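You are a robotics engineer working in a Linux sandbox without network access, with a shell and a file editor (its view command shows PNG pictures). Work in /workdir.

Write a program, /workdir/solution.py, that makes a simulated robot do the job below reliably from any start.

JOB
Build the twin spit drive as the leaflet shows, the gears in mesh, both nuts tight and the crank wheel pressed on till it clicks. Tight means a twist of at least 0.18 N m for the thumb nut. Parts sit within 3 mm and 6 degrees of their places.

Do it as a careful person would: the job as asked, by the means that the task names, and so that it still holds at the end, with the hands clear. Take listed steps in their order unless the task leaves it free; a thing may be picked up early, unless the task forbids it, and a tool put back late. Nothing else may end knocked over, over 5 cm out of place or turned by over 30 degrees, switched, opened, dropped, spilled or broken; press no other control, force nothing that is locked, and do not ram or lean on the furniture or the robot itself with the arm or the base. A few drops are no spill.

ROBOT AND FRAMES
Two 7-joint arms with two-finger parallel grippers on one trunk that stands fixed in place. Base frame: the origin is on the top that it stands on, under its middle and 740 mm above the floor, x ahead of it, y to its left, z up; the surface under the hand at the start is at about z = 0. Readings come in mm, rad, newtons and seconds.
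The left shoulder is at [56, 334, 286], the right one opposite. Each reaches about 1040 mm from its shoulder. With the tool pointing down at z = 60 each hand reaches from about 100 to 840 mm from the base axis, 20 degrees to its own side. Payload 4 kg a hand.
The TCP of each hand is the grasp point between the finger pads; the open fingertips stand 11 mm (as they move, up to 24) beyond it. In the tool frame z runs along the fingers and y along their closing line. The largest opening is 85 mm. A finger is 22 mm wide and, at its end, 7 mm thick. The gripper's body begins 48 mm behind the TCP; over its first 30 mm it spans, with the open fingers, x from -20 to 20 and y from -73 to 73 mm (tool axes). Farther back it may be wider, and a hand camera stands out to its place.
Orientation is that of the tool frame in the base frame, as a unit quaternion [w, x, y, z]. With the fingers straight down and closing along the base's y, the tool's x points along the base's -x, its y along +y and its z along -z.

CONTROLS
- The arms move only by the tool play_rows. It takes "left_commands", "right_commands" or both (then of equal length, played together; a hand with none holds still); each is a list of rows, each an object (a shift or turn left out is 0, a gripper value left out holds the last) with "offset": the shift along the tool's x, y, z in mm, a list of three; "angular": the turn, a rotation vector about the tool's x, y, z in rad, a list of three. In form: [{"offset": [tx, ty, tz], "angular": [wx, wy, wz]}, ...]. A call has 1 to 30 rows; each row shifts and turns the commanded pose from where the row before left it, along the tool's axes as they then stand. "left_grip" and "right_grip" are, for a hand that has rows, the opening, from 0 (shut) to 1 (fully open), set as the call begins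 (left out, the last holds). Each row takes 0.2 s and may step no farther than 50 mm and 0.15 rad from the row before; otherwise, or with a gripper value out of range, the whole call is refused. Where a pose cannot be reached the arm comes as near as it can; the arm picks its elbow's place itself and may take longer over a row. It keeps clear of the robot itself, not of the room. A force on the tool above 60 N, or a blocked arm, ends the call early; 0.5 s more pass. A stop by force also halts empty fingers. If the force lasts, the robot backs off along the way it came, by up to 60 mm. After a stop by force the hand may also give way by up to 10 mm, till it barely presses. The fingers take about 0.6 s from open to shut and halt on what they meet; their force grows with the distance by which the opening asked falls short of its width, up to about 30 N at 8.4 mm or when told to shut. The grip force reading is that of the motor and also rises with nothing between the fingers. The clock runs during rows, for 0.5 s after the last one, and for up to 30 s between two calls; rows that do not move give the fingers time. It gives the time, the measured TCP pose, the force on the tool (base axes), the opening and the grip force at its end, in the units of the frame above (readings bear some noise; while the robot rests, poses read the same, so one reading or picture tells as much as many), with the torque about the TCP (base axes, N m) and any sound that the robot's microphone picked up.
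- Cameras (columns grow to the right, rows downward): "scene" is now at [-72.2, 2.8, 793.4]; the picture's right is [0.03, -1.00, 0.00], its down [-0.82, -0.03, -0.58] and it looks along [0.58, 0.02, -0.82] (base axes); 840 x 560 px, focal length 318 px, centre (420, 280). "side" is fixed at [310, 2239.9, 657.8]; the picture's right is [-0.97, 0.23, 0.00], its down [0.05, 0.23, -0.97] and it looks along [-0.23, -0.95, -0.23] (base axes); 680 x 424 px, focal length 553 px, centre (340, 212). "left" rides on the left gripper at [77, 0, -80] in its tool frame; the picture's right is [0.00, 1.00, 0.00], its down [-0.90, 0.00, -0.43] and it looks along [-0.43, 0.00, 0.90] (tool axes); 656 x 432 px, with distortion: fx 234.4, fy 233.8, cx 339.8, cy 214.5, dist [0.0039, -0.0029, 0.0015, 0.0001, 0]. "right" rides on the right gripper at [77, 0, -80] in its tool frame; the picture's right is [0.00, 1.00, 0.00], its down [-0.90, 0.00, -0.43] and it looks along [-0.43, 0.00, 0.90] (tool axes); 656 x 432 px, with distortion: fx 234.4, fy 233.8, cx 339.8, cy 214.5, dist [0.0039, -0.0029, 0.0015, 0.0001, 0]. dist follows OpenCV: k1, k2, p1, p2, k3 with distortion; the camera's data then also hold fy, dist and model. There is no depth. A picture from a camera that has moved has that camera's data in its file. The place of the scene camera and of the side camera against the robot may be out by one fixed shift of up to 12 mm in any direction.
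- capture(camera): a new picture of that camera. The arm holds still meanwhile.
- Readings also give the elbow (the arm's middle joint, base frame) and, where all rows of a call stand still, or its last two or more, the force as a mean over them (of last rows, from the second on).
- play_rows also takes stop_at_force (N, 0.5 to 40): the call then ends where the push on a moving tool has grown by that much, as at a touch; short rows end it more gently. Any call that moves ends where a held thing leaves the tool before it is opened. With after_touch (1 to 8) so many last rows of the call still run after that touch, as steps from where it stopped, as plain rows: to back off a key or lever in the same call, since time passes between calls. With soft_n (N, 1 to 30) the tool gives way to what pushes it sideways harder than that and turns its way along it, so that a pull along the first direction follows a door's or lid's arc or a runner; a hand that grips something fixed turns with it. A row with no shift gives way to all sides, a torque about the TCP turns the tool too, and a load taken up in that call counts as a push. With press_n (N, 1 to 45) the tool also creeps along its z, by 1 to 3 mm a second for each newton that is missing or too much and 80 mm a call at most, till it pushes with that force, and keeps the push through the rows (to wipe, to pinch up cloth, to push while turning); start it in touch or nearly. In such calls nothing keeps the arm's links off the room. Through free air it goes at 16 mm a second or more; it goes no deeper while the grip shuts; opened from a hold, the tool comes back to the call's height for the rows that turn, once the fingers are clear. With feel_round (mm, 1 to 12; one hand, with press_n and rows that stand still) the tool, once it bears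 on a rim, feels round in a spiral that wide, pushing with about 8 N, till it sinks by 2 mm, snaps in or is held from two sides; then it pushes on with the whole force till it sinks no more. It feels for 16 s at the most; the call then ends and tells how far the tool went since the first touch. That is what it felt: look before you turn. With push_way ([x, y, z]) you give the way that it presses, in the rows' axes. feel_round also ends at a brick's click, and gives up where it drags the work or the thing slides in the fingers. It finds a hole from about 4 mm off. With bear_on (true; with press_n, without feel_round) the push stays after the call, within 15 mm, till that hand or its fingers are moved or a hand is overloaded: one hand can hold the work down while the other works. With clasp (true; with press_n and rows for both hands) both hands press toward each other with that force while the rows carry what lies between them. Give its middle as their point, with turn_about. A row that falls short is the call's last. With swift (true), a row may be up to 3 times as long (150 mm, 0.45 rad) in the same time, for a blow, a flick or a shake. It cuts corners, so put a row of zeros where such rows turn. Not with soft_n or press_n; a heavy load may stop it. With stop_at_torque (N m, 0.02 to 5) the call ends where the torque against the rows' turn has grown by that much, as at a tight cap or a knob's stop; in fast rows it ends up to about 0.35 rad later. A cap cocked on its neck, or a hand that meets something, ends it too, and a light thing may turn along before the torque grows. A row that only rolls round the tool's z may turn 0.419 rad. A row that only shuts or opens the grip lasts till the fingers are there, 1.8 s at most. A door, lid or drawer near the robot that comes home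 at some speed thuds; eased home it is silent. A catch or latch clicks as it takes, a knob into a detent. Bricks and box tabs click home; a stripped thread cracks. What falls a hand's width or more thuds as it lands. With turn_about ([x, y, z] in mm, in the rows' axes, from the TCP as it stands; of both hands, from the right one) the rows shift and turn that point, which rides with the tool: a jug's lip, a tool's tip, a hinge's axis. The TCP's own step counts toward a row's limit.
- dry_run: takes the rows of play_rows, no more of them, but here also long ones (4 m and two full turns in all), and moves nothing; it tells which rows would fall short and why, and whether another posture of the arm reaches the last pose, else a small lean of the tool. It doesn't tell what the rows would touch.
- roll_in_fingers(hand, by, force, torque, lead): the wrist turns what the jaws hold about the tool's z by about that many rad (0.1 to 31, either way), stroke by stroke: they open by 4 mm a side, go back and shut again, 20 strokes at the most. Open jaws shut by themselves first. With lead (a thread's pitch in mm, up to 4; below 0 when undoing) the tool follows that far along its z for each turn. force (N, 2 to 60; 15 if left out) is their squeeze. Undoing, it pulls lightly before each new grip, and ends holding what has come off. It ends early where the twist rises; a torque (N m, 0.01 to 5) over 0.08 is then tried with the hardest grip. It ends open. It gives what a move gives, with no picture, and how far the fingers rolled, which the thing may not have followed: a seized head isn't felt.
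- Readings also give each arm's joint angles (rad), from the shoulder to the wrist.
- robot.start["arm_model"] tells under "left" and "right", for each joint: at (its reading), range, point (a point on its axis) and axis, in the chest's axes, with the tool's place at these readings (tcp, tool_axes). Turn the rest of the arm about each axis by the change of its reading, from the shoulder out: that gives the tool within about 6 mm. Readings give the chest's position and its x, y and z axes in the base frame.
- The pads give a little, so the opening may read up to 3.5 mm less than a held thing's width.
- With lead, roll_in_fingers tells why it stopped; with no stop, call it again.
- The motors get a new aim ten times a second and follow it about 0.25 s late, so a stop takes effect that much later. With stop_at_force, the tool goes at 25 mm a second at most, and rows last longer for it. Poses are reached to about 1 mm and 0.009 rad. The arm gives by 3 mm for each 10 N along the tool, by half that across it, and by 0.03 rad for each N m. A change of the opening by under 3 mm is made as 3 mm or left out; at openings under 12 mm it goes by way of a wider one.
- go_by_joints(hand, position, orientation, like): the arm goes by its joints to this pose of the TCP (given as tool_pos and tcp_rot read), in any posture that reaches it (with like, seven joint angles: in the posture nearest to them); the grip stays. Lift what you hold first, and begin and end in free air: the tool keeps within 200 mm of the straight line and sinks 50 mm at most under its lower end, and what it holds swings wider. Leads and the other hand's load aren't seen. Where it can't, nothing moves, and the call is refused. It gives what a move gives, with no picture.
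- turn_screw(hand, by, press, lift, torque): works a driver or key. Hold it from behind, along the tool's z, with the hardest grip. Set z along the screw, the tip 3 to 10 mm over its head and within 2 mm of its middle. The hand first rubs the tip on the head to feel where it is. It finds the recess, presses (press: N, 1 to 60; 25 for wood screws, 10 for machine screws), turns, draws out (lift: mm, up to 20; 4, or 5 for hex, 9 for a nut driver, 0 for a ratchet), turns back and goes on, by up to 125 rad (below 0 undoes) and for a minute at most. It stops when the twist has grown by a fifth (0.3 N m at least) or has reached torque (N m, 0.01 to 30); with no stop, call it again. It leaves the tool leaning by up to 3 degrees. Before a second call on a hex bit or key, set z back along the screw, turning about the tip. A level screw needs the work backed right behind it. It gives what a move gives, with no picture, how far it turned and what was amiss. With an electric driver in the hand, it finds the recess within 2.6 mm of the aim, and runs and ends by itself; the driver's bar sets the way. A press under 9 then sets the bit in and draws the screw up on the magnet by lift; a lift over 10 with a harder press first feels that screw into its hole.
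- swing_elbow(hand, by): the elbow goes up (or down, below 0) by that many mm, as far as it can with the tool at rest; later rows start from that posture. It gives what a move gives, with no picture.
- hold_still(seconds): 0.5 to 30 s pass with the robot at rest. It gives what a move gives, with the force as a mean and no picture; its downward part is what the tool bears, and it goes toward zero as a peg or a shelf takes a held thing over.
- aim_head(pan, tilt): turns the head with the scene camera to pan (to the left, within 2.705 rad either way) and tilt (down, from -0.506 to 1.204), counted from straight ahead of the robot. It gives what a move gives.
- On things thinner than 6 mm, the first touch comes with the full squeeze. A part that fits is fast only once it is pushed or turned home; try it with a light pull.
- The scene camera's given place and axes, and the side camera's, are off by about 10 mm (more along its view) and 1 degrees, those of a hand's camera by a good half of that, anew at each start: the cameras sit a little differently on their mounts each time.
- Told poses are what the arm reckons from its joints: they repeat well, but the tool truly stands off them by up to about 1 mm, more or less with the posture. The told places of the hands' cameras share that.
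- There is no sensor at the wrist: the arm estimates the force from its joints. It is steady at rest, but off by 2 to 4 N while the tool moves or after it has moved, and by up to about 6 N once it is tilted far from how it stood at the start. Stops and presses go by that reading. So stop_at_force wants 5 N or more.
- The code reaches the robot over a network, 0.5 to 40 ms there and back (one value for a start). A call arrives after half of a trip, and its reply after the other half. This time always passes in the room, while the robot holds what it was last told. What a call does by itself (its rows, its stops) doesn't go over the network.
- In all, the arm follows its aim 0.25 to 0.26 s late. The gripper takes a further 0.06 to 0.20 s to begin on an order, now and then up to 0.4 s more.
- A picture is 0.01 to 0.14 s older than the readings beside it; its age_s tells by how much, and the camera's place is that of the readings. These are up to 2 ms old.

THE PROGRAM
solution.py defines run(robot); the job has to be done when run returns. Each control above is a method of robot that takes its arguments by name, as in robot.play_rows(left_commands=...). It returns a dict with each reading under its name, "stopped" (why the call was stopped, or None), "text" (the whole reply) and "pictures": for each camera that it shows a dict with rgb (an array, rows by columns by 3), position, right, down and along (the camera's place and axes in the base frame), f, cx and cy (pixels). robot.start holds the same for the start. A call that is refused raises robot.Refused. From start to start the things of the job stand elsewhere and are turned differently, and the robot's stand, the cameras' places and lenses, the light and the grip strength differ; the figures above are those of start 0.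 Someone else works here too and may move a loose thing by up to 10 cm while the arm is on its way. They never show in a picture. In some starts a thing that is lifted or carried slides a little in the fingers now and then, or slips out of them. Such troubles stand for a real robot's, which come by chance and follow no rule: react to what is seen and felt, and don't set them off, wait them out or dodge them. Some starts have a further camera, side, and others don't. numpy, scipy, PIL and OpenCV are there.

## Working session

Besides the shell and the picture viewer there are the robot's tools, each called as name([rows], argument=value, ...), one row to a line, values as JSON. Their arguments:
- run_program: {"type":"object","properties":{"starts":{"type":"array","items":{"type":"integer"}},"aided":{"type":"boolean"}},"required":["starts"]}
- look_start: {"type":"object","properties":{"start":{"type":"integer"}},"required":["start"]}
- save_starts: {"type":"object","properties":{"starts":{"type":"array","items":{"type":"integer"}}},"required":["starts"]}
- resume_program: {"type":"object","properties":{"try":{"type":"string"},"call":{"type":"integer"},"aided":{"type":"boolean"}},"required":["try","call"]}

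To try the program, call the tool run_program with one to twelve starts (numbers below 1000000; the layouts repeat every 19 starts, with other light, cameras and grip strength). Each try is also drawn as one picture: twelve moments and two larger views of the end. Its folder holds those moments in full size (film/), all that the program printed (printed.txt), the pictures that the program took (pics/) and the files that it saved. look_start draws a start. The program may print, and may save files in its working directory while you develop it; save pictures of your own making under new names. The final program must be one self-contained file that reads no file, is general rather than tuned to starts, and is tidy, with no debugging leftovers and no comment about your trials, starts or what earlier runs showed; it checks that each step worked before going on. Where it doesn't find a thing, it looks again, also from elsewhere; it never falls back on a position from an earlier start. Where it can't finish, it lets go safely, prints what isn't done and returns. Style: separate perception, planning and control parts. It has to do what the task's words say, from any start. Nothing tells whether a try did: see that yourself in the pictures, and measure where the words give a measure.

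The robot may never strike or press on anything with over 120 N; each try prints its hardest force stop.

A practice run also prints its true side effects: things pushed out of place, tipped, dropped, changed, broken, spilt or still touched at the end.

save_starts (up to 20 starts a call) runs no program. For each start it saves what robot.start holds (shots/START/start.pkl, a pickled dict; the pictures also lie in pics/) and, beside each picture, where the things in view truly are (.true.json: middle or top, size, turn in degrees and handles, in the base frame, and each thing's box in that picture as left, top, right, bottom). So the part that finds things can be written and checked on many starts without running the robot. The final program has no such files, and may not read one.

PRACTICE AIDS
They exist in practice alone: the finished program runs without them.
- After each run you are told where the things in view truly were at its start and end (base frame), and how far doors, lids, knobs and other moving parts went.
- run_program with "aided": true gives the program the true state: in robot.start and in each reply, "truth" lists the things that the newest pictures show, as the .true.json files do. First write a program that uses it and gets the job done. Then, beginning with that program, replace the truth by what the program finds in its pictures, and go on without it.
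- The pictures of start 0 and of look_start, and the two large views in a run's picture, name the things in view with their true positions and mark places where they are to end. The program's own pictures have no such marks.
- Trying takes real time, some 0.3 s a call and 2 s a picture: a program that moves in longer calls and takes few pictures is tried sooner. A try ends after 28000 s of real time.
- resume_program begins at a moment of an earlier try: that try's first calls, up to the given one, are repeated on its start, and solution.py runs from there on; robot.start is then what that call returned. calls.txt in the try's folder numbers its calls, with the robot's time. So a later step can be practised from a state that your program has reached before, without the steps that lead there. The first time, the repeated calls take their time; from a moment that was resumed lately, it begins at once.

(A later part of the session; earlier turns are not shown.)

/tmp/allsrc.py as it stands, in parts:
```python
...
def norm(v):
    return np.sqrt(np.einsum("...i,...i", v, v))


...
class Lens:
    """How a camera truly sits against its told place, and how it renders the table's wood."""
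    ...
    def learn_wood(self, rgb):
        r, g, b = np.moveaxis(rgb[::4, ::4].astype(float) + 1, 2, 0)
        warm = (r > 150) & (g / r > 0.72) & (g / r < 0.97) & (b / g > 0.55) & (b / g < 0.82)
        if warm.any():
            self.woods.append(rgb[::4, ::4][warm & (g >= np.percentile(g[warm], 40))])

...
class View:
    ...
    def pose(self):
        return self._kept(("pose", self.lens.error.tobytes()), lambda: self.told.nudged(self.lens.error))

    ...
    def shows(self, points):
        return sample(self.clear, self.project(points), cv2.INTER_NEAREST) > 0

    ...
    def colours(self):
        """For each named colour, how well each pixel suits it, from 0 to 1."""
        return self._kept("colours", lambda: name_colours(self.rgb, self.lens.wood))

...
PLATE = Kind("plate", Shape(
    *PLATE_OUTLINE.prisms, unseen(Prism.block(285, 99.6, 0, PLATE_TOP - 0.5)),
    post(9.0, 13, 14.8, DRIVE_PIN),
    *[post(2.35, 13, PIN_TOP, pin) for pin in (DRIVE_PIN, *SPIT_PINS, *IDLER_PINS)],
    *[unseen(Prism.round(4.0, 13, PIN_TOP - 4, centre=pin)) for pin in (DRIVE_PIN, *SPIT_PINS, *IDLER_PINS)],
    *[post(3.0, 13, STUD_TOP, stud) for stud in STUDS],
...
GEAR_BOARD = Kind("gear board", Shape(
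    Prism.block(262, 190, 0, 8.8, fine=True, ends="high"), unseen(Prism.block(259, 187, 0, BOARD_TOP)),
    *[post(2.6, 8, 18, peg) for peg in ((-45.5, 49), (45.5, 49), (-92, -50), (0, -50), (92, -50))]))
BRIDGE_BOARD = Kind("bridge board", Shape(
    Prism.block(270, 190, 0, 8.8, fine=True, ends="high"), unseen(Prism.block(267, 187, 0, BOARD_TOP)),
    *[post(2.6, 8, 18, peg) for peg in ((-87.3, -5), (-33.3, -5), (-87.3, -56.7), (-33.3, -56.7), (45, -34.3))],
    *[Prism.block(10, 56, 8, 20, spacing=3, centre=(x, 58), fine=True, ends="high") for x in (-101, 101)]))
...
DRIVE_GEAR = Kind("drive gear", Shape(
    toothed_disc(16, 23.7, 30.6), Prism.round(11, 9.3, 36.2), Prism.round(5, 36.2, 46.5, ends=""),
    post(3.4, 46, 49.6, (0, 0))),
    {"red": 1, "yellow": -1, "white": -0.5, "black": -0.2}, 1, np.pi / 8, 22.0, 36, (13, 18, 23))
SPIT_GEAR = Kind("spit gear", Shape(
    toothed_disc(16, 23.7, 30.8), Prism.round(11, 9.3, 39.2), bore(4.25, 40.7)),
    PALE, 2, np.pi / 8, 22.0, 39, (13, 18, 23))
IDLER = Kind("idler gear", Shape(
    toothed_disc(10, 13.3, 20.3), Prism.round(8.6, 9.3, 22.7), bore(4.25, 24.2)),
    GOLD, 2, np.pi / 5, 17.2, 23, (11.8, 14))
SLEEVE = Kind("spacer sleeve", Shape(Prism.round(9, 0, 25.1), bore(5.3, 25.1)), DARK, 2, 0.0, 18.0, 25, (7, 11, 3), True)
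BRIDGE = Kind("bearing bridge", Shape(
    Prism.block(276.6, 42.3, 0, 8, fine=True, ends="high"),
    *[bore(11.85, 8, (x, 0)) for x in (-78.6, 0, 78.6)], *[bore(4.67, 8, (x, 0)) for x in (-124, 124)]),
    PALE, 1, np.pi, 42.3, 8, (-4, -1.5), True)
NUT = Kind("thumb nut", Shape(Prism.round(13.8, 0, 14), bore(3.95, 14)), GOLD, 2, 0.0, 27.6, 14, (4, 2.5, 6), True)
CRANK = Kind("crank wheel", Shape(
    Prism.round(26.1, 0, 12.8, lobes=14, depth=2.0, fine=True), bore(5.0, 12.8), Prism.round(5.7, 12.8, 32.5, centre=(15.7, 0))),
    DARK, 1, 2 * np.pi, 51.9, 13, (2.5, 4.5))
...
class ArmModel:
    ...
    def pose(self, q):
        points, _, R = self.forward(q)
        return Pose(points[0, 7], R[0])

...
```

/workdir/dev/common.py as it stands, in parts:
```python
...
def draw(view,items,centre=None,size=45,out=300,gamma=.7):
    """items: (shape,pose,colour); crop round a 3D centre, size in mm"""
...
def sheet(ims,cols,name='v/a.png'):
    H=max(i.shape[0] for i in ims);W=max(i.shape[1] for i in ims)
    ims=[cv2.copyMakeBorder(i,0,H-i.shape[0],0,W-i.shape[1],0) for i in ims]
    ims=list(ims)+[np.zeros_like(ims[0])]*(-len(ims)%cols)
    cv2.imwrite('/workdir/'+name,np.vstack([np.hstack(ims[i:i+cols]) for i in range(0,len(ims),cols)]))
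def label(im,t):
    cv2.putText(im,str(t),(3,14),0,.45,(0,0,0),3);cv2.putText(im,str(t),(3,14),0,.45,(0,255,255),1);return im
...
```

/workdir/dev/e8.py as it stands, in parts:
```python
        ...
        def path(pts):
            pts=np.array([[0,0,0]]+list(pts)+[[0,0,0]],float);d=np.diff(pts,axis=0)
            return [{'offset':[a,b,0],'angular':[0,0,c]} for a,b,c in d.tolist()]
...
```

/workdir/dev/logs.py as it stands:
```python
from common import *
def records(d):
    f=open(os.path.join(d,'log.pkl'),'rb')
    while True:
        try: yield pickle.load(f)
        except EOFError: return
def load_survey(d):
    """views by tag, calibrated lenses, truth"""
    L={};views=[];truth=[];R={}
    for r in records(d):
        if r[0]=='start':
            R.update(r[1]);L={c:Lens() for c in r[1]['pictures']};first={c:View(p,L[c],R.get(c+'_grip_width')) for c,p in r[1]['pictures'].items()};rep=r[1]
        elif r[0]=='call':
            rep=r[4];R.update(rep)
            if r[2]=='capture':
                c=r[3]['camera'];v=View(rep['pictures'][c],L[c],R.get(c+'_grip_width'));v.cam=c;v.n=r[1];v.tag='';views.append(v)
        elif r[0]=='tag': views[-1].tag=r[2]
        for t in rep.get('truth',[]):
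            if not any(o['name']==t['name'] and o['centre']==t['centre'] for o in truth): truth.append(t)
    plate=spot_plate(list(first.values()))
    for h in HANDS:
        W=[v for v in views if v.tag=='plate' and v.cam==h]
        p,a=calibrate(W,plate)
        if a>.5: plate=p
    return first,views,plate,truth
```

run_program(starts=[21,25,26,27,28,29,30,31,32,34,36,37], aided=true)

```text
start 21: the program ran to its end; ended at 83 s after 24 calls; force stops 0; side effects: none; picture: runs/012_start21/film.png
truly, at the start (base frame, mm): spit drive plate middle [484.0, 138.0, 30.0], turned 85.0 degrees; spit gear middle [522.0, -307.0, 28.0], turned 49.0 degrees; idler gear middle [517.0, -109.0, 22.0], turned 85.0 degrees; drive gear middle [578.0, -168.0, 35.0], turned 86.0 degrees; idler gear middle [441.0, -278.0, 22.0], turned -119.0 degrees; spit gear middle [425.0, -100.0, 28.0], turned 21.0 degrees; spacer sleeve middle [615.0, 460.0, 13.0], turned 15.0 degrees; spacer sleeve middle [571.0, 578.0, 23.0], turned -31.0 degrees; bearing bridge middle [453.0, 462.0, 24.0], turned 92.0 degrees; thumb nut middle [546.0, 395.0, 17.0], turned -91.0 degrees; thumb nut middle [613.0, 521.0, 9.0], turned -104.0 degrees; crank wheel middle [544.0, 510.0, 27.0], turned 92.0 degrees; gear board middle [528.0, -165.0, 9.0], turned 86.0 degrees; spit drive leaflet middle [266.0, 250.0, 133.0], turned 85.0 degrees; bridge board middle [511.0, 464.0, 10.0], turned 92.0 degrees
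truly, at the end (base frame, mm): spit drive plate middle [484.0, 138.0, 30.0], turned 85.0 degrees; spit gear middle [522.0, -307.0, 28.0], turned 49.0 degrees; idler gear middle [517.0, -109.0, 22.0], turned 85.0 degrees; drive gear middle [578.0, -168.0, 35.0], turned 86.0 degrees; idler gear middle [441.0, -278.0, 22.0], turned -119.0 degrees; spit gear middle [425.0, -100.0, 28.0], turned 21.0 degrees; spacer sleeve middle [615.0, 460.0, 13.0], turned 15.0 degrees; spacer sleeve middle [571.0, 578.0, 23.0], turned -31.0 degrees; bearing bridge middle [453.0, 462.0, 24.0], turned 92.0 degrees; thumb nut middle [546.0, 395.0, 17.0], turned -91.0 degrees; thumb nut middle [613.0, 521.0, 9.0], turned -104.0 degrees; crank wheel middle [544.0, 510.0, 27.0], turned 92.0 degrees; bridge board middle [511.0, 464.0, 10.0], turned 92.0 degrees; spit drive leaflet middle [266.0, 250.0, 133.0], turned 85.0 degrees; green t-shirt middle [359.0, -483.0, 32.0], its own corners (two of the hem, then the upper outer ends) [[355.0, -404.0, 1.0], [363.0, -476.0, 1.0], [261.0, -532.0, 1.0], [436.0, -428.0, 1.0]], the middle of its top edge [337.0, -567.0, 5.0], 20% lying open
leaflet [250.68 238.93   0.  ] 87.55422480477824
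cal left 0.73
cal right 0.56
real 80.96636319160461 cpu 12.187556843 sim 83.1

start 25: the program ran to its end; ended at 77 s after 24 calls; force stops 0; side effects: none; picture: runs/012_start25/film.png
truly, at the start (base frame, mm): spit drive plate middle [476.0, 143.0, 30.0], turned -92.0 degrees; spit gear middle [587.0, -278.0, 31.0], turned -163.0 degrees; idler gear middle [437.0, -187.0, 22.0], turned 122.0 degrees; drive gear middle [436.0, -283.0, 35.0], turned 7.0 degrees; idler gear middle [408.0, -52.0, 19.0], turned -128.0 degrees; spit gear middle [604.0, -60.0, 31.0], turned 120.0 degrees; spacer sleeve middle [610.0, 436.0, 23.0], turned -2.0 degrees; spacer sleeve middle [533.0, 396.0, 23.0], turned -76.0 degrees; bearing bridge middle [477.0, 476.0, 24.0], turned 94.0 degrees; thumb nut middle [571.0, 337.0, 11.0], turned -3.0 degrees; thumb nut middle [552.0, 472.0, 17.0], turned -83.0 degrees; crank wheel middle [600.0, 550.0, 27.0], turned 161.0 degrees; spit drive leaflet middle [264.0, 232.0, 133.0], turned 93.0 degrees; gear board middle [508.0, -165.0, 9.0], turned 88.0 degrees; bridge board middle [535.0, 480.0, 10.0], turned 94.0 degrees
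truly, at the end (base frame, mm): spit drive plate middle [476.0, 143.0, 30.0], turned -92.0 degrees; spit gear middle [587.0, -278.0, 31.0], turned -163.0 degrees; idler gear middle [437.0, -187.0, 22.0], turned 122.0 degrees; drive gear middle [436.0, -283.0, 35.0], turned 7.0 degrees; idler gear middle [408.0, -52.0, 19.0], turned -128.0 degrees; spit gear middle [604.0, -60.0, 31.0], turned 120.0 degrees; spacer sleeve middle [610.0, 436.0, 23.0], turned -2.0 degrees; spacer sleeve middle [533.0, 396.0, 23.0], turned -76.0 degrees; bearing bridge middle [477.0, 476.0, 24.0], turned 94.0 degrees; thumb nut middle [571.0, 337.0, 11.0], turned -3.0 degrees; thumb nut middle [552.0, 472.0, 17.0], turned -83.0 degrees; crank wheel middle [600.0, 550.0, 27.0], turned 161.0 degrees; bridge board middle [535.0, 480.0, 10.0], turned 94.0 degrees; green t-shirt middle [360.0, -483.0, 32.0], its own corners (two of the hem, then the upper outer ends) [[355.0, -404.0, 1.0], [364.0, -476.0, 1.0], [261.0, -532.0, 1.0], [436.0, -428.0, 1.0]], the middle of its top edge [337.0, -567.0, 5.0], 20% lying open; heater guard middle [405.0, 442.0, -170.0], turned 90.0 degrees
leaflet [263.27 227.74   0.  ] 92.56760551217295
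cal left 0.61
cal right 0.67
real 72.15423130989075 cpu 11.909756803 sim 77.2

start 26: the program ran to its end; ended at 77 s after 26 calls; force stops 0; side effects: none; picture: runs/012_start26/film.png
truly, at the start (base frame, mm): spit drive plate middle [519.0, -156.0, 30.0], turned 71.0 degrees; spit gear middle [572.0, -576.0, 31.0], turned -166.0 degrees; idler gear middle [493.0, -567.0, 22.0], turned -176.0 degrees; drive gear middle [605.0, -468.0, 35.0], turned 107.0 degrees; idler gear middle [476.0, -463.0, 22.0], turned 84.0 degrees; spit gear middle [578.0, -379.0, 31.0], turned 107.0 degrees; spacer sleeve middle [554.0, 43.0, 23.0], turned -25.0 degrees; spacer sleeve middle [617.0, 61.0, 9.0], turned -95.0 degrees; bearing bridge middle [441.0, 168.0, 24.0], turned 93.0 degrees; thumb nut middle [581.0, 284.0, 17.0], turned 172.0 degrees; thumb nut middle [514.0, 117.0, 17.0], turned 38.0 degrees; crank wheel middle [571.0, 215.0, 27.0], turned 111.0 degrees; gear board middle [557.0, -483.0, 9.0], turned 107.0 degrees; bridge board middle [499.0, 171.0, 10.0], turned 93.0 degrees; spit drive leaflet middle [228.0, -44.0, 133.0], turned 105.0 degrees
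truly, at the end (base frame, mm): spit drive plate middle [519.0, -156.0, 30.0], turned 71.0 degrees; spit gear middle [572.0, -576.0, 31.0], turned -166.0 degrees; idler gear middle [493.0, -567.0, 22.0], turned -176.0 degrees; drive gear middle [605.0, -468.0, 35.0], turned 107.0 degrees; idler gear middle [476.0, -463.0, 22.0], turned 84.0 degrees; spit gear middle [578.0, -379.0, 31.0], turned 107.0 degrees; spacer sleeve middle [554.0, 43.0, 23.0], turned -25.0 degrees; spacer sleeve middle [617.0, 61.0, 9.0], turned -95.0 degrees; bearing bridge middle [441.0, 168.0, 24.0], turned 93.0 degrees; thumb nut middle [581.0, 284.0, 17.0], turned 172.0 degrees; thumb nut middle [514.0, 117.0, 17.0], turned 38.0 degrees; crank wheel middle [571.0, 215.0, 27.0], turned 111.0 degrees; bridge board middle [499.0, 171.0, 10.0], turned 93.0 degrees; green t-shirt middle [360.0, -783.0, 32.0], its own corners (two of the hem, then the upper outer ends) [[355.0, -704.0, 1.0], [364.0, -776.0, 1.0], [261.0, -832.0, 1.0], [436.0, -728.0, 1.0]], the middle of its top edge [337.0, -867.0, 5.0], 20% lying open; heater guard middle [405.0, 142.0, -170.0], turned 90.0 degrees; spit drive leaflet middle [228.0, -44.0, 133.0], turned 105.0 degrees
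leaflet [224.8  -50.38   0.  ] 104.9866192926053
cal left 0.76
cal right 0.83
real 75.18034029006958 cpu 11.592186127 sim 77.4

start 27: the program ran to its end; ended at 81 s after 30 calls; force stops 0; side effects: none; picture: runs/012_start27/film.png
truly, at the start (base frame, mm): spit drive plate middle [492.0, -13.0, 30.0], turned 164.0 degrees; spit gear middle [564.0, -441.0, 28.0], turned -168.0 degrees; idler gear middle [358.0, -352.0, 20.0], turned 178.0 degrees; drive gear middle [385.0, -224.0, 35.0], turned -31.0 degrees; idler gear middle [415.0, -430.0, 22.0], turned -78.0 degrees; spit gear middle [479.0, -280.0, 31.0], turned 178.0 degrees; spacer sleeve middle [521.0, 408.0, 23.0], turned 98.0 degrees; spacer sleeve middle [450.0, 387.0, 23.0], turned -15.0 degrees; bearing bridge middle [392.0, 276.0, 24.0], turned 99.0 degrees; thumb nut middle [512.0, 260.0, 17.0], turned 99.0 degrees; thumb nut middle [460.0, 186.0, 18.0], turned 126.0 degrees; crank wheel middle [477.0, 335.0, 27.0], turned 99.0 degrees; bridge board middle [449.0, 285.0, 10.0], turned 99.0 degrees; gear board middle [460.0, -312.0, 9.0], turned 90.0 degrees; spit drive leaflet middle [174.0, 7.0, 133.0], turned 88.0 degrees
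truly, at the end (base frame, mm): spit drive plate middle [492.0, -13.0, 30.0], turned 164.0 degrees; spit gear middle [564.0, -441.0, 28.0], turned -168.0 degrees; idler gear middle [358.0, -352.0, 20.0], turned 178.0 degrees; drive gear middle [385.0, -224.0, 35.0], turned -31.0 degrees; idler gear middle [415.0, -430.0, 22.0], turned -78.0 degrees; spit gear middle [479.0, -280.0, 31.0], turned 178.0 degrees; spacer sleeve middle [521.0, 408.0, 23.0], turned 98.0 degrees; spacer sleeve middle [450.0, 387.0, 23.0], turned -15.0 degrees; bearing bridge middle [392.0, 276.0, 24.0], turned 99.0 degrees; thumb nut middle [512.0, 260.0, 17.0], turned 99.0 degrees; thumb nut middle [460.0, 186.0, 18.0], turned 126.0 degrees; crank wheel middle [477.0, 335.0, 27.0], turned 99.0 degrees; bridge board middle [449.0, 285.0, 10.0], turned 99.0 degrees; spit drive leaflet middle [174.0, 7.0, 133.0], turned 88.0 degrees; plate board middle [305.0, 210.0, -177.0], turned 90.0 degrees; heater guard middle [355.0, 292.0, -170.0], turned 90.0 degrees
leaflet [173.33 -16.22   0.  ] 87.72957795130824
cal left 0.84
cal right 0.58
real 76.82213926315308 cpu 14.230654609 sim 81.2

start 28: the program ran to its end; ended at 101 s after 27 calls; force stops 0; side effects: none; picture: runs/012_start28/film.png
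truly, at the start (base frame, mm): spit drive plate middle [441.0, 84.0, 30.0], turned 175.0 degrees; spit gear middle [559.0, -438.0, 31.0], turned -176.0 degrees; idler gear middle [553.0, -185.0, 22.0], turned 169.0 degrees; drive gear middle [527.0, -312.0, 35.0], turned 89.0 degrees; idler gear middle [398.0, -349.0, 22.0], turned 153.0 degrees; spit gear middle [448.0, -427.0, 31.0], turned 94.0 degrees; spacer sleeve middle [443.0, 384.0, 23.0], turned 178.0 degrees; spacer sleeve middle [456.0, 350.0, 23.0], turned 33.0 degrees; bearing bridge middle [393.0, 311.0, 24.0], turned 91.0 degrees; thumb nut middle [479.0, 457.0, 11.0], turned -87.0 degrees; thumb nut middle [534.0, 276.0, 17.0], turned 116.0 degrees; crank wheel middle [514.0, 355.0, 27.0], turned -179.0 degrees; bridge board middle [451.0, 312.0, 10.0], turned 91.0 degrees; spit drive leaflet middle [170.0, 56.0, 133.0], turned 91.0 degrees; gear board middle [477.0, -312.0, 9.0], turned 89.0 degrees
truly, at the end (base frame, mm): spit drive plate middle [441.0, 84.0, 30.0], turned 175.0 degrees; spit gear middle [559.0, -438.0, 31.0], turned -176.0 degrees; idler gear middle [553.0, -185.0, 22.0], turned 169.0 degrees; drive gear middle [527.0, -312.0, 35.0], turned 89.0 degrees; idler gear middle [398.0, -349.0, 22.0], turned 153.0 degrees; spit gear middle [448.0, -427.0, 31.0], turned 94.0 degrees; spacer sleeve middle [443.0, 384.0, 23.0], turned 178.0 degrees; spacer sleeve middle [456.0, 350.0, 23.0], turned 33.0 degrees; bearing bridge middle [393.0, 311.0, 24.0], turned 91.0 degrees; thumb nut middle [479.0, 457.0, 11.0], turned -87.0 degrees; thumb nut middle [534.0, 276.0, 17.0], turned 116.0 degrees; crank wheel middle [514.0, 355.0, 27.0], turned -179.0 degrees; spit drive leaflet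 middle [170.0, 56.0, 133.0], turned 91.0 degrees; bridge board middle [451.0, 312.0, 10.0], turned 91.0 degrees; plate board middle [305.0, 210.0, -177.0], turned 90.0 degrees
leaflet [168.18  55.94   0.  ] 92.14859173174061
cal left 0.73
cal right 0.77
real 89.86598205566406 cpu 12.738793774 sim 101.4

start 29: the program ran to its end; ended at 77 s after 25 calls; force stops 0; side effects: none; picture: runs/012_start29/film.png
truly, at the start (base frame, mm): spit drive plate middle [517.0, 118.0, 30.0], turned -54.0 degrees; spit gear middle [245.0, -161.0, 31.0], turned 65.0 degrees; idler gear middle [209.0, -63.0, 22.0], turned -161.0 degrees; drive gear middle [385.0, -103.0, 35.0], turned -2.0 degrees; idler gear middle [274.0, 15.0, 22.0], turned 89.0 degrees; spit gear middle [407.0, -7.0, 31.0], turned 53.0 degrees; spacer sleeve middle [739.0, 234.0, 9.0], turned 19.0 degrees; spacer sleeve middle [729.0, 369.0, 23.0], turned 51.0 degrees; bearing bridge middle [718.0, 425.0, 24.0], turned 27.0 degrees; thumb nut middle [768.0, 325.0, 17.0], turned 113.0 degrees; thumb nut middle [772.0, 270.0, 9.0], turned -23.0 degrees; crank wheel middle [857.0, 416.0, 27.0], turned 128.0 degrees; spit drive leaflet middle [406.0, 481.0, 133.0], turned 62.0 degrees; gear board middle [311.0, -51.0, 9.0], turned 53.0 degrees; bridge board middle [744.0, 374.0, 10.0], turned 27.0 degrees
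truly, at the end (base frame, mm): spit drive plate middle [517.0, 118.0, 30.0], turned -54.0 degrees; spit gear middle [245.0, -161.0, 31.0], turned 65.0 degrees; idler gear middle [209.0, -63.0, 22.0], turned -161.0 degrees; drive gear middle [385.0, -103.0, 35.0], turned -2.0 degrees; idler gear middle [274.0, 15.0, 22.0], turned 89.0 degrees; spit gear middle [407.0, -7.0, 31.0], turned 53.0 degrees; spacer sleeve middle [739.0, 234.0, 9.0], turned 19.0 degrees; spacer sleeve middle [729.0, 369.0, 23.0], turned 51.0 degrees; bearing bridge middle [718.0, 425.0, 24.0], turned 27.0 degrees; thumb nut middle [768.0, 325.0, 17.0], turned 113.0 degrees; thumb nut middle [772.0, 270.0, 9.0], turned -23.0 degrees; crank wheel middle [857.0, 416.0, 27.0], turned 128.0 degrees; bridge board middle [744.0, 374.0, 10.0], turned 27.0 degrees; spit drive leaflet middle [406.0, 481.0, 133.0], turned 62.0 degrees
leaflet [403.07 476.21   0.  ] 61.28380275608647
cal left 0.76
cal right 0.78
real 75.44723606109619 cpu 12.035909592 sim 77.0

start 30: the program ran to its end; ended at 77 s after 29 calls; force stops 0; side effects: none; picture: runs/012_start30/film.png
truly, at the start (base frame, mm): spit drive plate middle [458.0, 43.0, 30.0], turned 140.0 degrees; spit gear middle [146.0, -197.0, 31.0], turned -34.0 degrees; idler gear middle [210.0, -136.0, 22.0], turned 9.0 degrees; drive gear middle [277.0, -188.0, 35.0], turned 40.0 degrees; idler gear middle [141.0, -97.0, 19.0], turned 118.0 degrees; spit gear middle [273.0, -13.0, 31.0], turned 45.0 degrees; spacer sleeve middle [710.0, 242.0, 23.0], turned -157.0 degrees; spacer sleeve middle [689.0, 180.0, 9.0], turned 108.0 degrees; bearing bridge middle [631.0, 369.0, 24.0], turned 42.0 degrees; thumb nut middle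 [660.0, 276.0, 17.0], turned -133.0 degrees; thumb nut middle [788.0, 347.0, 17.0], turned 139.0 degrees; crank wheel middle [726.0, 331.0, 27.0], turned 42.0 degrees; spit drive leaflet middle [356.0, 350.0, 133.0], turned 46.0 degrees; bridge board middle [669.0, 326.0, 10.0], turned 42.0 degrees; gear board middle [245.0, -149.0, 9.0], turned 40.0 degrees
truly, at the end (base frame, mm): spit drive plate middle [458.0, 43.0, 30.0], turned 140.0 degrees; spit gear middle [146.0, -197.0, 31.0], turned -34.0 degrees; idler gear middle [210.0, -136.0, 22.0], turned 9.0 degrees; drive gear middle [277.0, -188.0, 35.0], turned 40.0 degrees; idler gear middle [141.0, -97.0, 19.0], turned 118.0 degrees; spit gear middle [273.0, -13.0, 31.0], turned 45.0 degrees; spacer sleeve middle [710.0, 242.0, 23.0], turned -157.0 degrees; spacer sleeve middle [689.0, 180.0, 9.0], turned 108.0 degrees; bearing bridge middle [631.0, 369.0, 24.0], turned 42.0 degrees; thumb nut middle [660.0, 276.0, 17.0], turned -133.0 degrees; thumb nut middle [788.0, 347.0, 17.0], turned 139.0 degrees; crank wheel middle [726.0, 331.0, 27.0], turned 42.0 degrees; bridge board middle [669.0, 326.0, 10.0], turned 42.0 degrees; spit drive leaflet middle [356.0, 350.0, 133.0], turned 46.0 degrees; plate board middle [506.0, 357.0, -177.0], turned 45.0 degrees
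leaflet [360.25 354.9    0.  ] 45.70281653651883
cal left 0.81
cal right 0.75
real 71.44595098495483 cpu 12.691287847 sim 76.9

start 31: the program ran to its end; ended at 83 s after 30 calls; force stops 0; side effects: none; picture: runs/012_start31/film.png
truly, at the start (base frame, mm): spit drive plate middle [399.0, 196.0, 30.0], turned -122.0 degrees; spit gear middle [815.0, 252.0, 31.0], turned 75.0 degrees; idler gear middle [745.0, 101.0, 19.0], turned 17.0 degrees; drive gear middle [688.0, 249.0, 35.0], turned -171.0 degrees; idler gear middle [641.0, 163.0, 22.0], turned -114.0 degrees; spit gear middle [596.0, 234.0, 31.0], turned -171.0 degrees; spacer sleeve middle [129.0, 229.0, 23.0], turned -97.0 degrees; spacer sleeve middle [224.0, 231.0, 9.0], turned -89.0 degrees; bearing bridge middle [78.0, 101.0, 24.0], turned -178.0 degrees; thumb nut middle [14.0, 259.0, 12.0], turned 23.0 degrees; thumb nut middle [66.0, 187.0, 17.0], turned -95.0 degrees; crank wheel middle [-23.0, 185.0, 27.0], turned 12.0 degrees; spit drive leaflet middle [437.0, -99.0, 133.0], turned 172.0 degrees
truly, at the end (base frame, mm): spit drive plate middle [399.0, 196.0, 30.0], turned -122.0 degrees; spit gear middle [815.0, 252.0, 31.0], turned 75.0 degrees; idler gear middle [745.0, 101.0, 19.0], turned 17.0 degrees; drive gear middle [688.0, 249.0, 35.0], turned -171.0 degrees; idler gear middle [641.0, 163.0, 22.0], turned -114.0 degrees; spit gear middle [596.0, 234.0, 31.0], turned -171.0 degrees; spacer sleeve middle [129.0, 229.0, 23.0], turned -97.0 degrees; spacer sleeve middle [224.0, 231.0, 9.0], turned -89.0 degrees; bearing bridge middle [78.0, 101.0, 24.0], turned -178.0 degrees; thumb nut middle [14.0, 259.0, 12.0], turned 23.0 degrees; thumb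 nut middle [66.0, 187.0, 17.0], turned -95.0 degrees; crank wheel middle [-23.0, 185.0, 27.0], turned 12.0 degrees; gear board middle [695.0, 199.0, 9.0], turned -171.0 degrees; spit drive leaflet middle [437.0, -99.0, 133.0], turned 172.0 degrees
leaflet [ 439.59 -102.94    0.  ] 172.98661929260527
cal left 0.66
cal right 0.69
real 82.92319560050964 cpu 12.881712337 sim 82.6

start 32: the program ran to its end; ended at 84 s after 31 calls; force stops 0; side effects: none; picture: runs/012_start32/film.png
truly, at the start (base frame, mm): spit drive plate middle [392.0, -171.0, 30.0], turned 119.0 degrees; spit gear middle [-54.0, -126.0, 28.0], turned 57.0 degrees; idler gear middle [49.0, -134.0, 22.0], turned -80.0 degrees; drive gear middle [88.0, -210.0, 35.0], turned 0.0 degrees; idler gear middle [145.0, -53.0, 18.0], turned 89.0 degrees; spit gear middle [176.0, -252.0, 31.0], turned -127.0 degrees; spacer sleeve middle [778.0, -182.0, 23.0], turned 23.0 degrees; spacer sleeve middle [741.0, -186.0, 23.0], turned 180.0 degrees; bearing bridge middle [664.0, -129.0, 24.0], turned -1.0 degrees; thumb nut middle [650.0, -253.0, 17.0], turned 95.0 degrees; thumb nut middle [579.0, -218.0, 17.0], turned 150.0 degrees; crank wheel middle [750.0, -259.0, 27.0], turned 93.0 degrees; spit drive leaflet middle [390.0, 111.0, 133.0], turned -1.0 degrees; bridge board middle [663.0, -187.0, 10.0], turned -1.0 degrees
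truly, at the end (base frame, mm): spit drive plate middle [392.0, -171.0, 30.0], turned 119.0 degrees; spit gear middle [-54.0, -126.0, 28.0], turned 57.0 degrees; idler gear middle [49.0, -134.0, 22.0], turned -80.0 degrees; drive gear middle [88.0, -210.0, 35.0], turned 0.0 degrees; idler gear middle [145.0, -53.0, 18.0], turned 89.0 degrees; spit gear middle [176.0, -252.0, 31.0], turned -127.0 degrees; spacer sleeve middle [778.0, -182.0, 23.0], turned 23.0 degrees; spacer sleeve middle [741.0, -186.0, 23.0], turned 180.0 degrees; bearing bridge middle [664.0, -129.0, 24.0], turned -1.0 degrees; thumb nut middle [650.0, -253.0, 17.0], turned 95.0 degrees; thumb nut middle [579.0, -218.0, 17.0], turned 150.0 degrees; crank wheel middle [750.0, -259.0, 27.0], turned 93.0 degrees; gear board middle [88.0, -160.0, 9.0], turned 0.0 degrees; spit drive leaflet middle [390.0, 111.0, 133.0], turned -1.0 degrees; bridge board middle [663.0, -187.0, 10.0], turned -1.0 degrees
leaflet [397.97 112.32   0.  ] -0.5676055121729446
cal left 0.59
cal right 0.74
real 85.62334537506104 cpu 12.913890715 sim 83.8

start 34: the program ran to its end; ended at 72 s after 25 calls; force stops 0; side effects: none; picture: runs/012_start34/film.png
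truly, at the start (base frame, mm): spit drive plate middle [500.0, -119.0, 30.0], turned 23.0 degrees; spit gear middle [559.0, -516.0, 27.0], turned 102.0 degrees; idler gear middle [394.0, -523.0, 22.0], turned 176.0 degrees; drive gear middle [494.0, -428.0, 35.0], turned 93.0 degrees; idler gear middle [370.0, -331.0, 22.0], turned 173.0 degrees; spit gear middle [521.0, -325.0, 31.0], turned -176.0 degrees; spacer sleeve middle [484.0, 203.0, 23.0], turned -173.0 degrees; spacer sleeve middle [496.0, 318.0, 23.0], turned -58.0 degrees; bearing bridge middle [394.0, 212.0, 24.0], turned 96.0 degrees; thumb nut middle [545.0, 335.0, 11.0], turned -49.0 degrees; thumb nut middle [455.0, 160.0, 17.0], turned -176.0 degrees; crank wheel middle [482.0, 267.0, 27.0], turned 96.0 degrees; bridge board middle [452.0, 219.0, 10.0], turned 96.0 degrees; spit drive leaflet middle [179.0, -58.0, 133.0], turned 91.0 degrees; gear board middle [444.0, -431.0, 9.0], turned 93.0 degrees
truly, at the end (base frame, mm): spit drive plate middle [500.0, -119.0, 30.0], turned 23.0 degrees; spit gear middle [559.0, -516.0, 27.0], turned 102.0 degrees; idler gear middle [394.0, -523.0, 22.0], turned 176.0 degrees; drive gear middle [494.0, -428.0, 35.0], turned 93.0 degrees; idler gear middle [370.0, -331.0, 22.0], turned 173.0 degrees; spit gear middle [521.0, -325.0, 31.0], turned -176.0 degrees; spacer sleeve middle [484.0, 203.0, 23.0], turned -173.0 degrees; spacer sleeve middle [496.0, 318.0, 23.0], turned -58.0 degrees; bearing bridge middle [394.0, 212.0, 24.0], turned 96.0 degrees; thumb nut middle [545.0, 335.0, 11.0], turned -49.0 degrees; thumb nut middle [455.0, 160.0, 17.0], turned -176.0 degrees; crank wheel middle [482.0, 267.0, 27.0], turned 96.0 degrees; bridge board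 middle [452.0, 219.0, 10.0], turned 96.0 degrees; green t-shirt middle [310.0, -733.0, 32.0], its own corners (two of the hem, then the upper outer ends) [[305.0, -654.0, 1.0], [314.0, -726.0, 1.0], [211.0, -782.0, 1.0], [386.0, -678.0, 1.0]], the middle of its top edge [287.0, -817.0, 5.0], 20% lying open; gear board middle [444.0, -431.0, 9.0], turned 93.0 degrees
leaflet [198.23 -64.07   0.  ] 90.12183031695118
cal left 0.79
cal right 0.69
real 72.30409336090088 cpu 11.987781598 sim 72.0

start 36: the program ran to its end; ended at 57 s after 24 calls; force stops 0; side effects: none; picture: runs/012_start36/film.png
truly, at the start (base frame, mm): spit drive plate middle [509.0, 201.0, 30.0], turned 31.0 degrees; spit gear middle [231.0, -152.0, 31.0], turned 34.0 degrees; idler gear middle [168.0, -63.0, 22.0], turned -154.0 degrees; drive gear middle [309.0, -100.0, 35.0], turned 34.0 degrees; idler gear middle [256.0, 17.0, 22.0], turned 180.0 degrees; spit gear middle [386.0, -48.0, 31.0], turned 34.0 degrees; spacer sleeve middle [699.0, 309.0, 23.0], turned 162.0 degrees; spacer sleeve middle [750.0, 402.0, 23.0], turned -46.0 degrees; bearing bridge middle [719.0, 433.0, 24.0], turned 45.0 degrees; thumb nut middle [754.0, 258.0, 17.0], turned -32.0 degrees; thumb nut middle [896.0, 459.0, 12.0], turned 155.0 degrees; crank wheel middle [868.0, 352.0, 25.0], turned -97.0 degrees; spit drive leaflet middle [377.0, 449.0, 133.0], turned 46.0 degrees; bridge board middle [760.0, 392.0, 10.0], turned 45.0 degrees; gear board middle [281.0, -59.0, 9.0], turned 34.0 degrees
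truly, at the end (base frame, mm): spit drive plate middle [509.0, 201.0, 30.0], turned 31.0 degrees; spit gear middle [231.0, -152.0, 31.0], turned 34.0 degrees; idler gear middle [168.0, -63.0, 22.0], turned -154.0 degrees; drive gear middle [309.0, -100.0, 35.0], turned 34.0 degrees; idler gear middle [256.0, 17.0, 22.0], turned 180.0 degrees; spit gear middle [386.0, -48.0, 31.0], turned 34.0 degrees; spacer sleeve middle [699.0, 309.0, 23.0], turned 162.0 degrees; spacer sleeve middle [750.0, 402.0, 23.0], turned -46.0 degrees; bearing bridge middle [719.0, 433.0, 24.0], turned 45.0 degrees; thumb nut middle [754.0, 258.0, 17.0], turned -32.0 degrees; thumb nut middle [896.0, 459.0, 12.0], turned 155.0 degrees; crank wheel middle [868.0, 352.0, 25.0], turned -97.0 degrees; spit drive leaflet middle [377.0, 449.0, 133.0], turned 46.0 degrees; bridge board middle [760.0, 392.0, 10.0], turned 45.0 degrees; plate board middle [576.0, 428.0, -177.0], turned 45.0 degrees; heater guard middle [670.0, 450.0, -170.0], turned 45.0 degrees
leaflet [382.62 455.66   0.  ] 46.54084409738354
cal left 0.73
cal right 0.78
real 64.7837016582489 cpu 12.074420788 sim 57.4

start 37: the program ran to its end; ended at 60 s after 23 calls; force stops 0; side effects: none; picture: runs/012_start37/film.png
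truly, at the start (base frame, mm): spit drive plate middle [541.0, 7.0, 30.0], turned -26.0 degrees; spit gear middle [476.0, -438.0, 31.0], turned -176.0 degrees; idler gear middle [424.0, -339.0, 22.0], turned -126.0 degrees; drive gear middle [591.0, -290.0, 35.0], turned -10.0 degrees; idler gear middle [512.0, -285.0, 22.0], turned 158.0 degrees; spit gear middle [621.0, -188.0, 28.0], turned -145.0 degrees; spacer sleeve middle [633.0, 185.0, 9.0], turned 92.0 degrees; spacer sleeve middle [600.0, 253.0, 23.0], turned -123.0 degrees; bearing bridge middle [452.0, 310.0, 24.0], turned 92.0 degrees; thumb nut middle [527.0, 457.0, 11.0], turned 8.0 degrees; thumb nut middle [516.0, 277.0, 17.0], turned 92.0 degrees; crank wheel middle [604.0, 323.0, 27.0], turned 157.0 degrees; bridge board middle [510.0, 312.0, 10.0], turned 92.0 degrees; gear board middle [511.0, -315.0, 9.0], turned 89.0 degrees; spit drive leaflet middle [190.0, 53.0, 133.0], turned 87.0 degrees
truly, at the end (base frame, mm): spit drive plate middle [541.0, 7.0, 30.0], turned -26.0 degrees; spit gear middle [476.0, -438.0, 31.0], turned -176.0 degrees; idler gear middle [424.0, -339.0, 22.0], turned -126.0 degrees; drive gear middle [591.0, -290.0, 35.0], turned -10.0 degrees; idler gear middle [512.0, -285.0, 22.0], turned 158.0 degrees; spit gear middle [621.0, -188.0, 28.0], turned -145.0 degrees; spacer sleeve middle [633.0, 185.0, 9.0], turned 92.0 degrees; spacer sleeve middle [600.0, 253.0, 23.0], turned -123.0 degrees; bearing bridge middle [452.0, 310.0, 24.0], turned 92.0 degrees; thumb nut middle [527.0, 457.0, 11.0], turned 8.0 degrees; thumb nut middle [516.0, 277.0, 17.0], turned 92.0 degrees; crank wheel middle [604.0, 323.0, 27.0], turned 157.0 degrees; bridge board middle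 [510.0, 312.0, 10.0], turned 92.0 degrees; green t-shirt middle [360.0, -633.0, 32.0], its own corners (two of the hem, then the upper outer ends) [[355.0, -554.0, 1.0], [364.0, -626.0, 1.0], [261.0, -682.0, 1.0], [436.0, -578.0, 1.0]], the middle of its top edge [337.0, -717.0, 5.0], 20% lying open
leaflet [195.8   59.01   0.  ] 87.31056417087589
cal left 0.79
cal right 0.86
real 65.75545907020569 cpu 11.904225908 sim 60.4
```

```bash
cd /workdir/
cat >> dev/logs.py <<'E'
SURVEYS=sorted(glob.glob('/workdir/runs/01[12]_*'),key=lambda d:int(d.split('start')[1]))
def survey(d):
    os.makedirs('/tmp/sv',exist_ok=True);f='/tmp/sv/'+os.path.basename(d)
    if not os.path.exists(f):
        first,V,plate,T=load_survey(d)
        for v in list(first.values())+V: v._cache={}
        pickle.dump((first,V,plate,T),open(f,'wb'))
    return pickle.load(open(f,'rb'))
KINDS={k.name:k for k in(GEAR_BOARD,BRIDGE_BOARD,DRIVE_GEAR,SPIT_GEAR,IDLER,SLEEVE,BRIDGE,NUT,CRANK)};KINDS['spit drive plate']=PLATE
E
cat > dev/s2.py <<'E'
from logs import *
ims=[]
for d in SURVEYS:
    first,V,plate,T=survey(d)
    for t in T:
        if t['name'] in('thumb nut','spacer sleeve') and t['tilt']>2:
            c=np.array(t['centre'])
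            W=sorted([v for v in V if v.tag=='board' and v.shows(c[None])[0]],key=lambda v:norm(v.pose.p-c))[:3]
            ims+=[label(draw(v,[],c,32,150,1),f"{d.split('start')[1]} {t['tilt']:.0f} z{c[2]:.0f}") for v in W]+[np.zeros((150,150,3),'u1')]*(3-len(W))
sheet(ims,12)
E
python dev/s2.py
```

```text
(no output)
```

View /workdir/v/a.png

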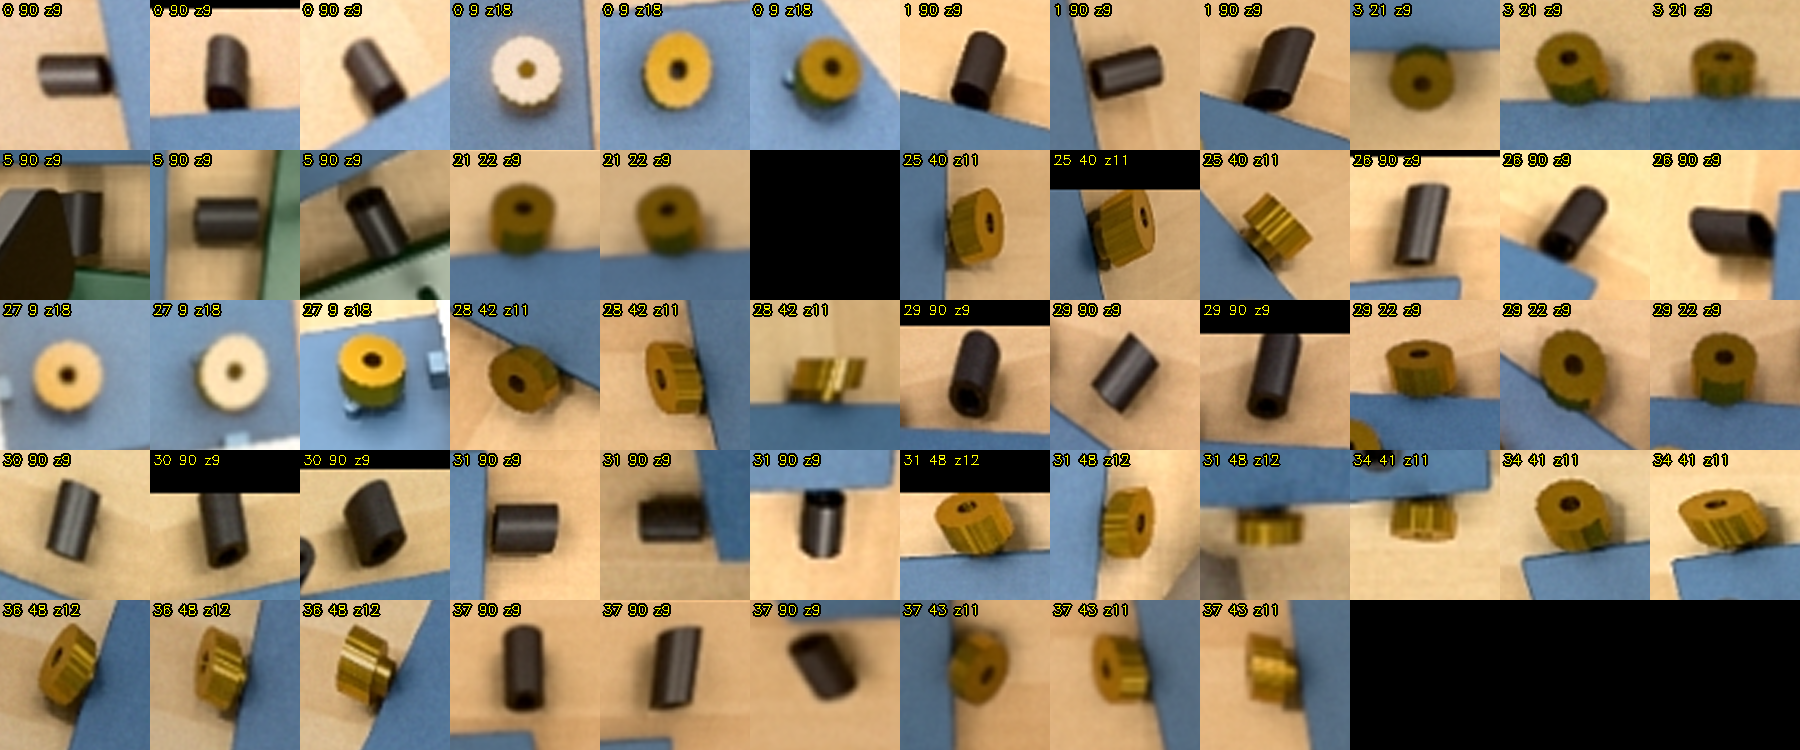

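```bash
cd /workdir/; cat > dev/s2.py <<'E'
from logs import *
ims=[]
for d in SURVEYS:
    first,V,plate,T=survey(d)
    for t in T:
        if t['name'] in('crank wheel','idler gear','spit gear','drive gear') and t['tilt']>2:
            c=np.array(t['centre'])
            W=sorted([v for v in V if v.tag=='board' and v.shows(c[None])[0]],key=lambda v:norm(v.pose.p-c))[:3]
            ims+=[label(draw(v,[],c,45,150,.8),f"{d.split('start')[1]} {t['tilt']:.0f} z{c[2]:.0f}") for v in W]+[np.zeros((150,150,3),'u1')]*(3-len(W))
sheet(ims,12)
E
python dev/s2.py
```

```text
(no output)
```

View /workdir/v/a.png

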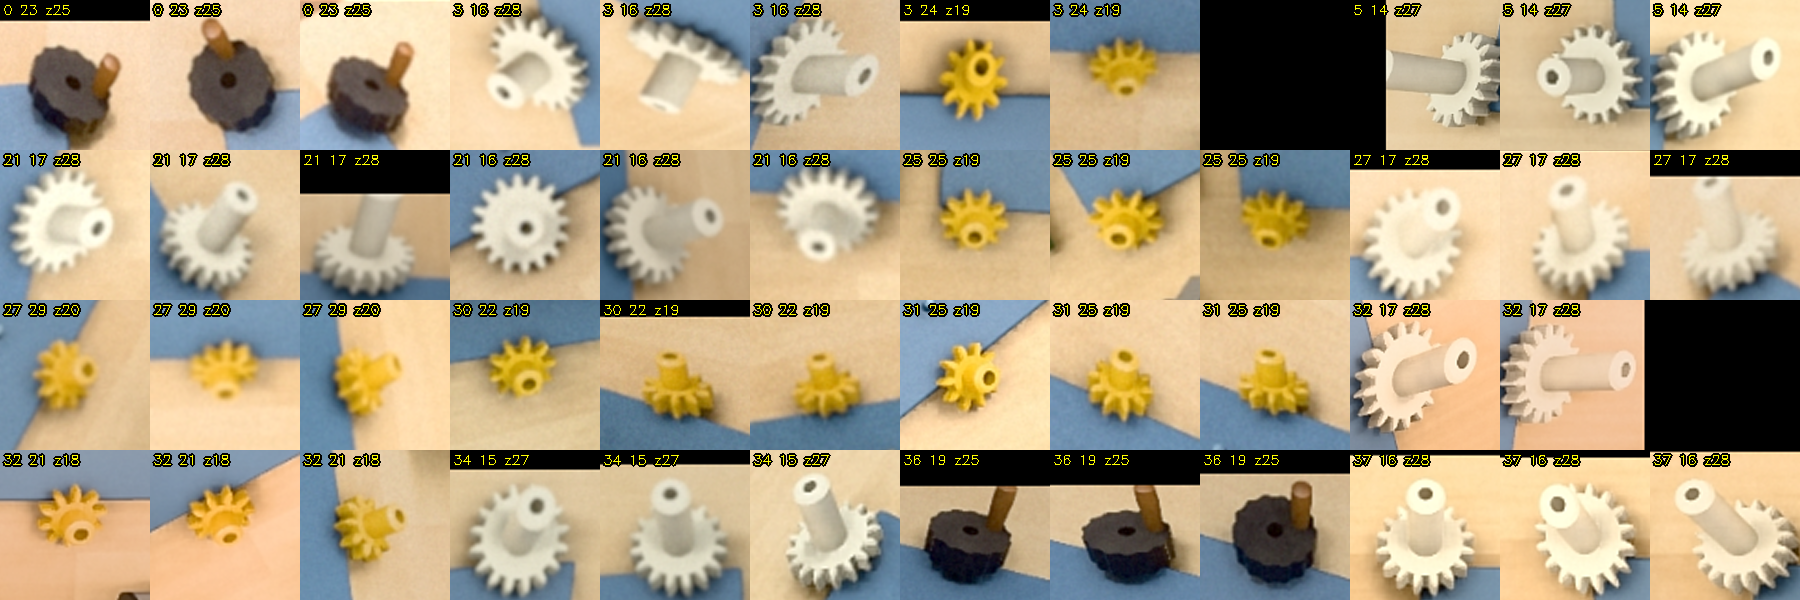

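```bash
cd /workdir/; cat > dev/s3.py <<'E'
from logs import *
ims=[]
pal={'blue':(255,80,0),'green':(0,160,0),'red':(0,0,255),'yellow':(0,230,255),'white':(255,255,255),'black':(200,0,200),'wood':(40,70,100)}
for d in SURVEYS:
    first,V,plate,T=survey(d);n=0
    for t in T:
        if t['name'] in('spit gear','thumb nut') and t['tilt']>2:
            c=np.array(t['centre'])
            W=sorted([v for v in V if v.tag=='board' and v.shows(c[None])[0]],key=lambda v:norm(v.pose.p-c))[:2]
            for v in W:
                u=copy.copy(v);u.rgb=np.clip(sum(v.colours[k][...,None]*np.array(pal[k][::-1]) for k in pal),0,255).astype('u1')
                ims+=[label(draw(v,[],c,50,130,1),f"{d.split('start')[1]}"),draw(u,[],c,50,130,1)]
sheet(ims,14)
E
python dev/s3.py
```

```text
(no output)
```

View /workdir/v/a.png

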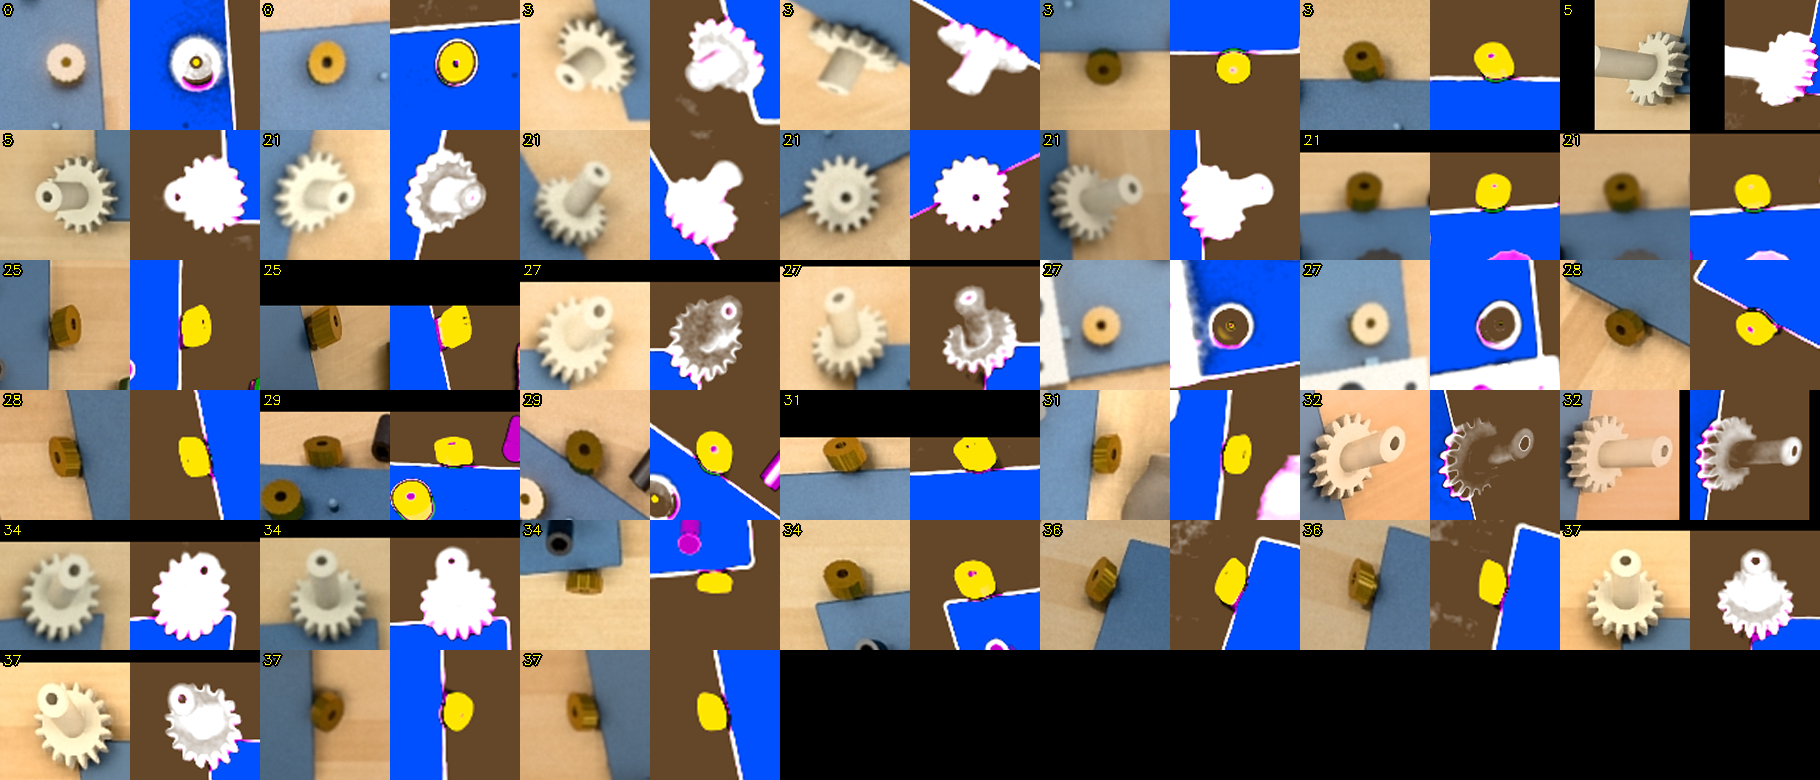

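```bash
cd /workdir/; cat > dev/s4.py <<'E'
from logs import *
ims=[]
for d in SURVEYS:
    if not d.endswith(('32','27')):continue
    first,V,plate,T=survey(d)
    for v in V:
        if v.tag!='leaflet':
            L=Lens();L.learn_wood(v.rgb)
            ims.append(label(cv2.resize(v.rgb[...,::-1],None,fx=.55,fy=.55,interpolation=cv2.INTER_AREA),f'{v.cam} {L.wood} {v.lens.wood}'))
sheet(ims,5)
E
python dev/s4.py
```

```text
(no output)
```

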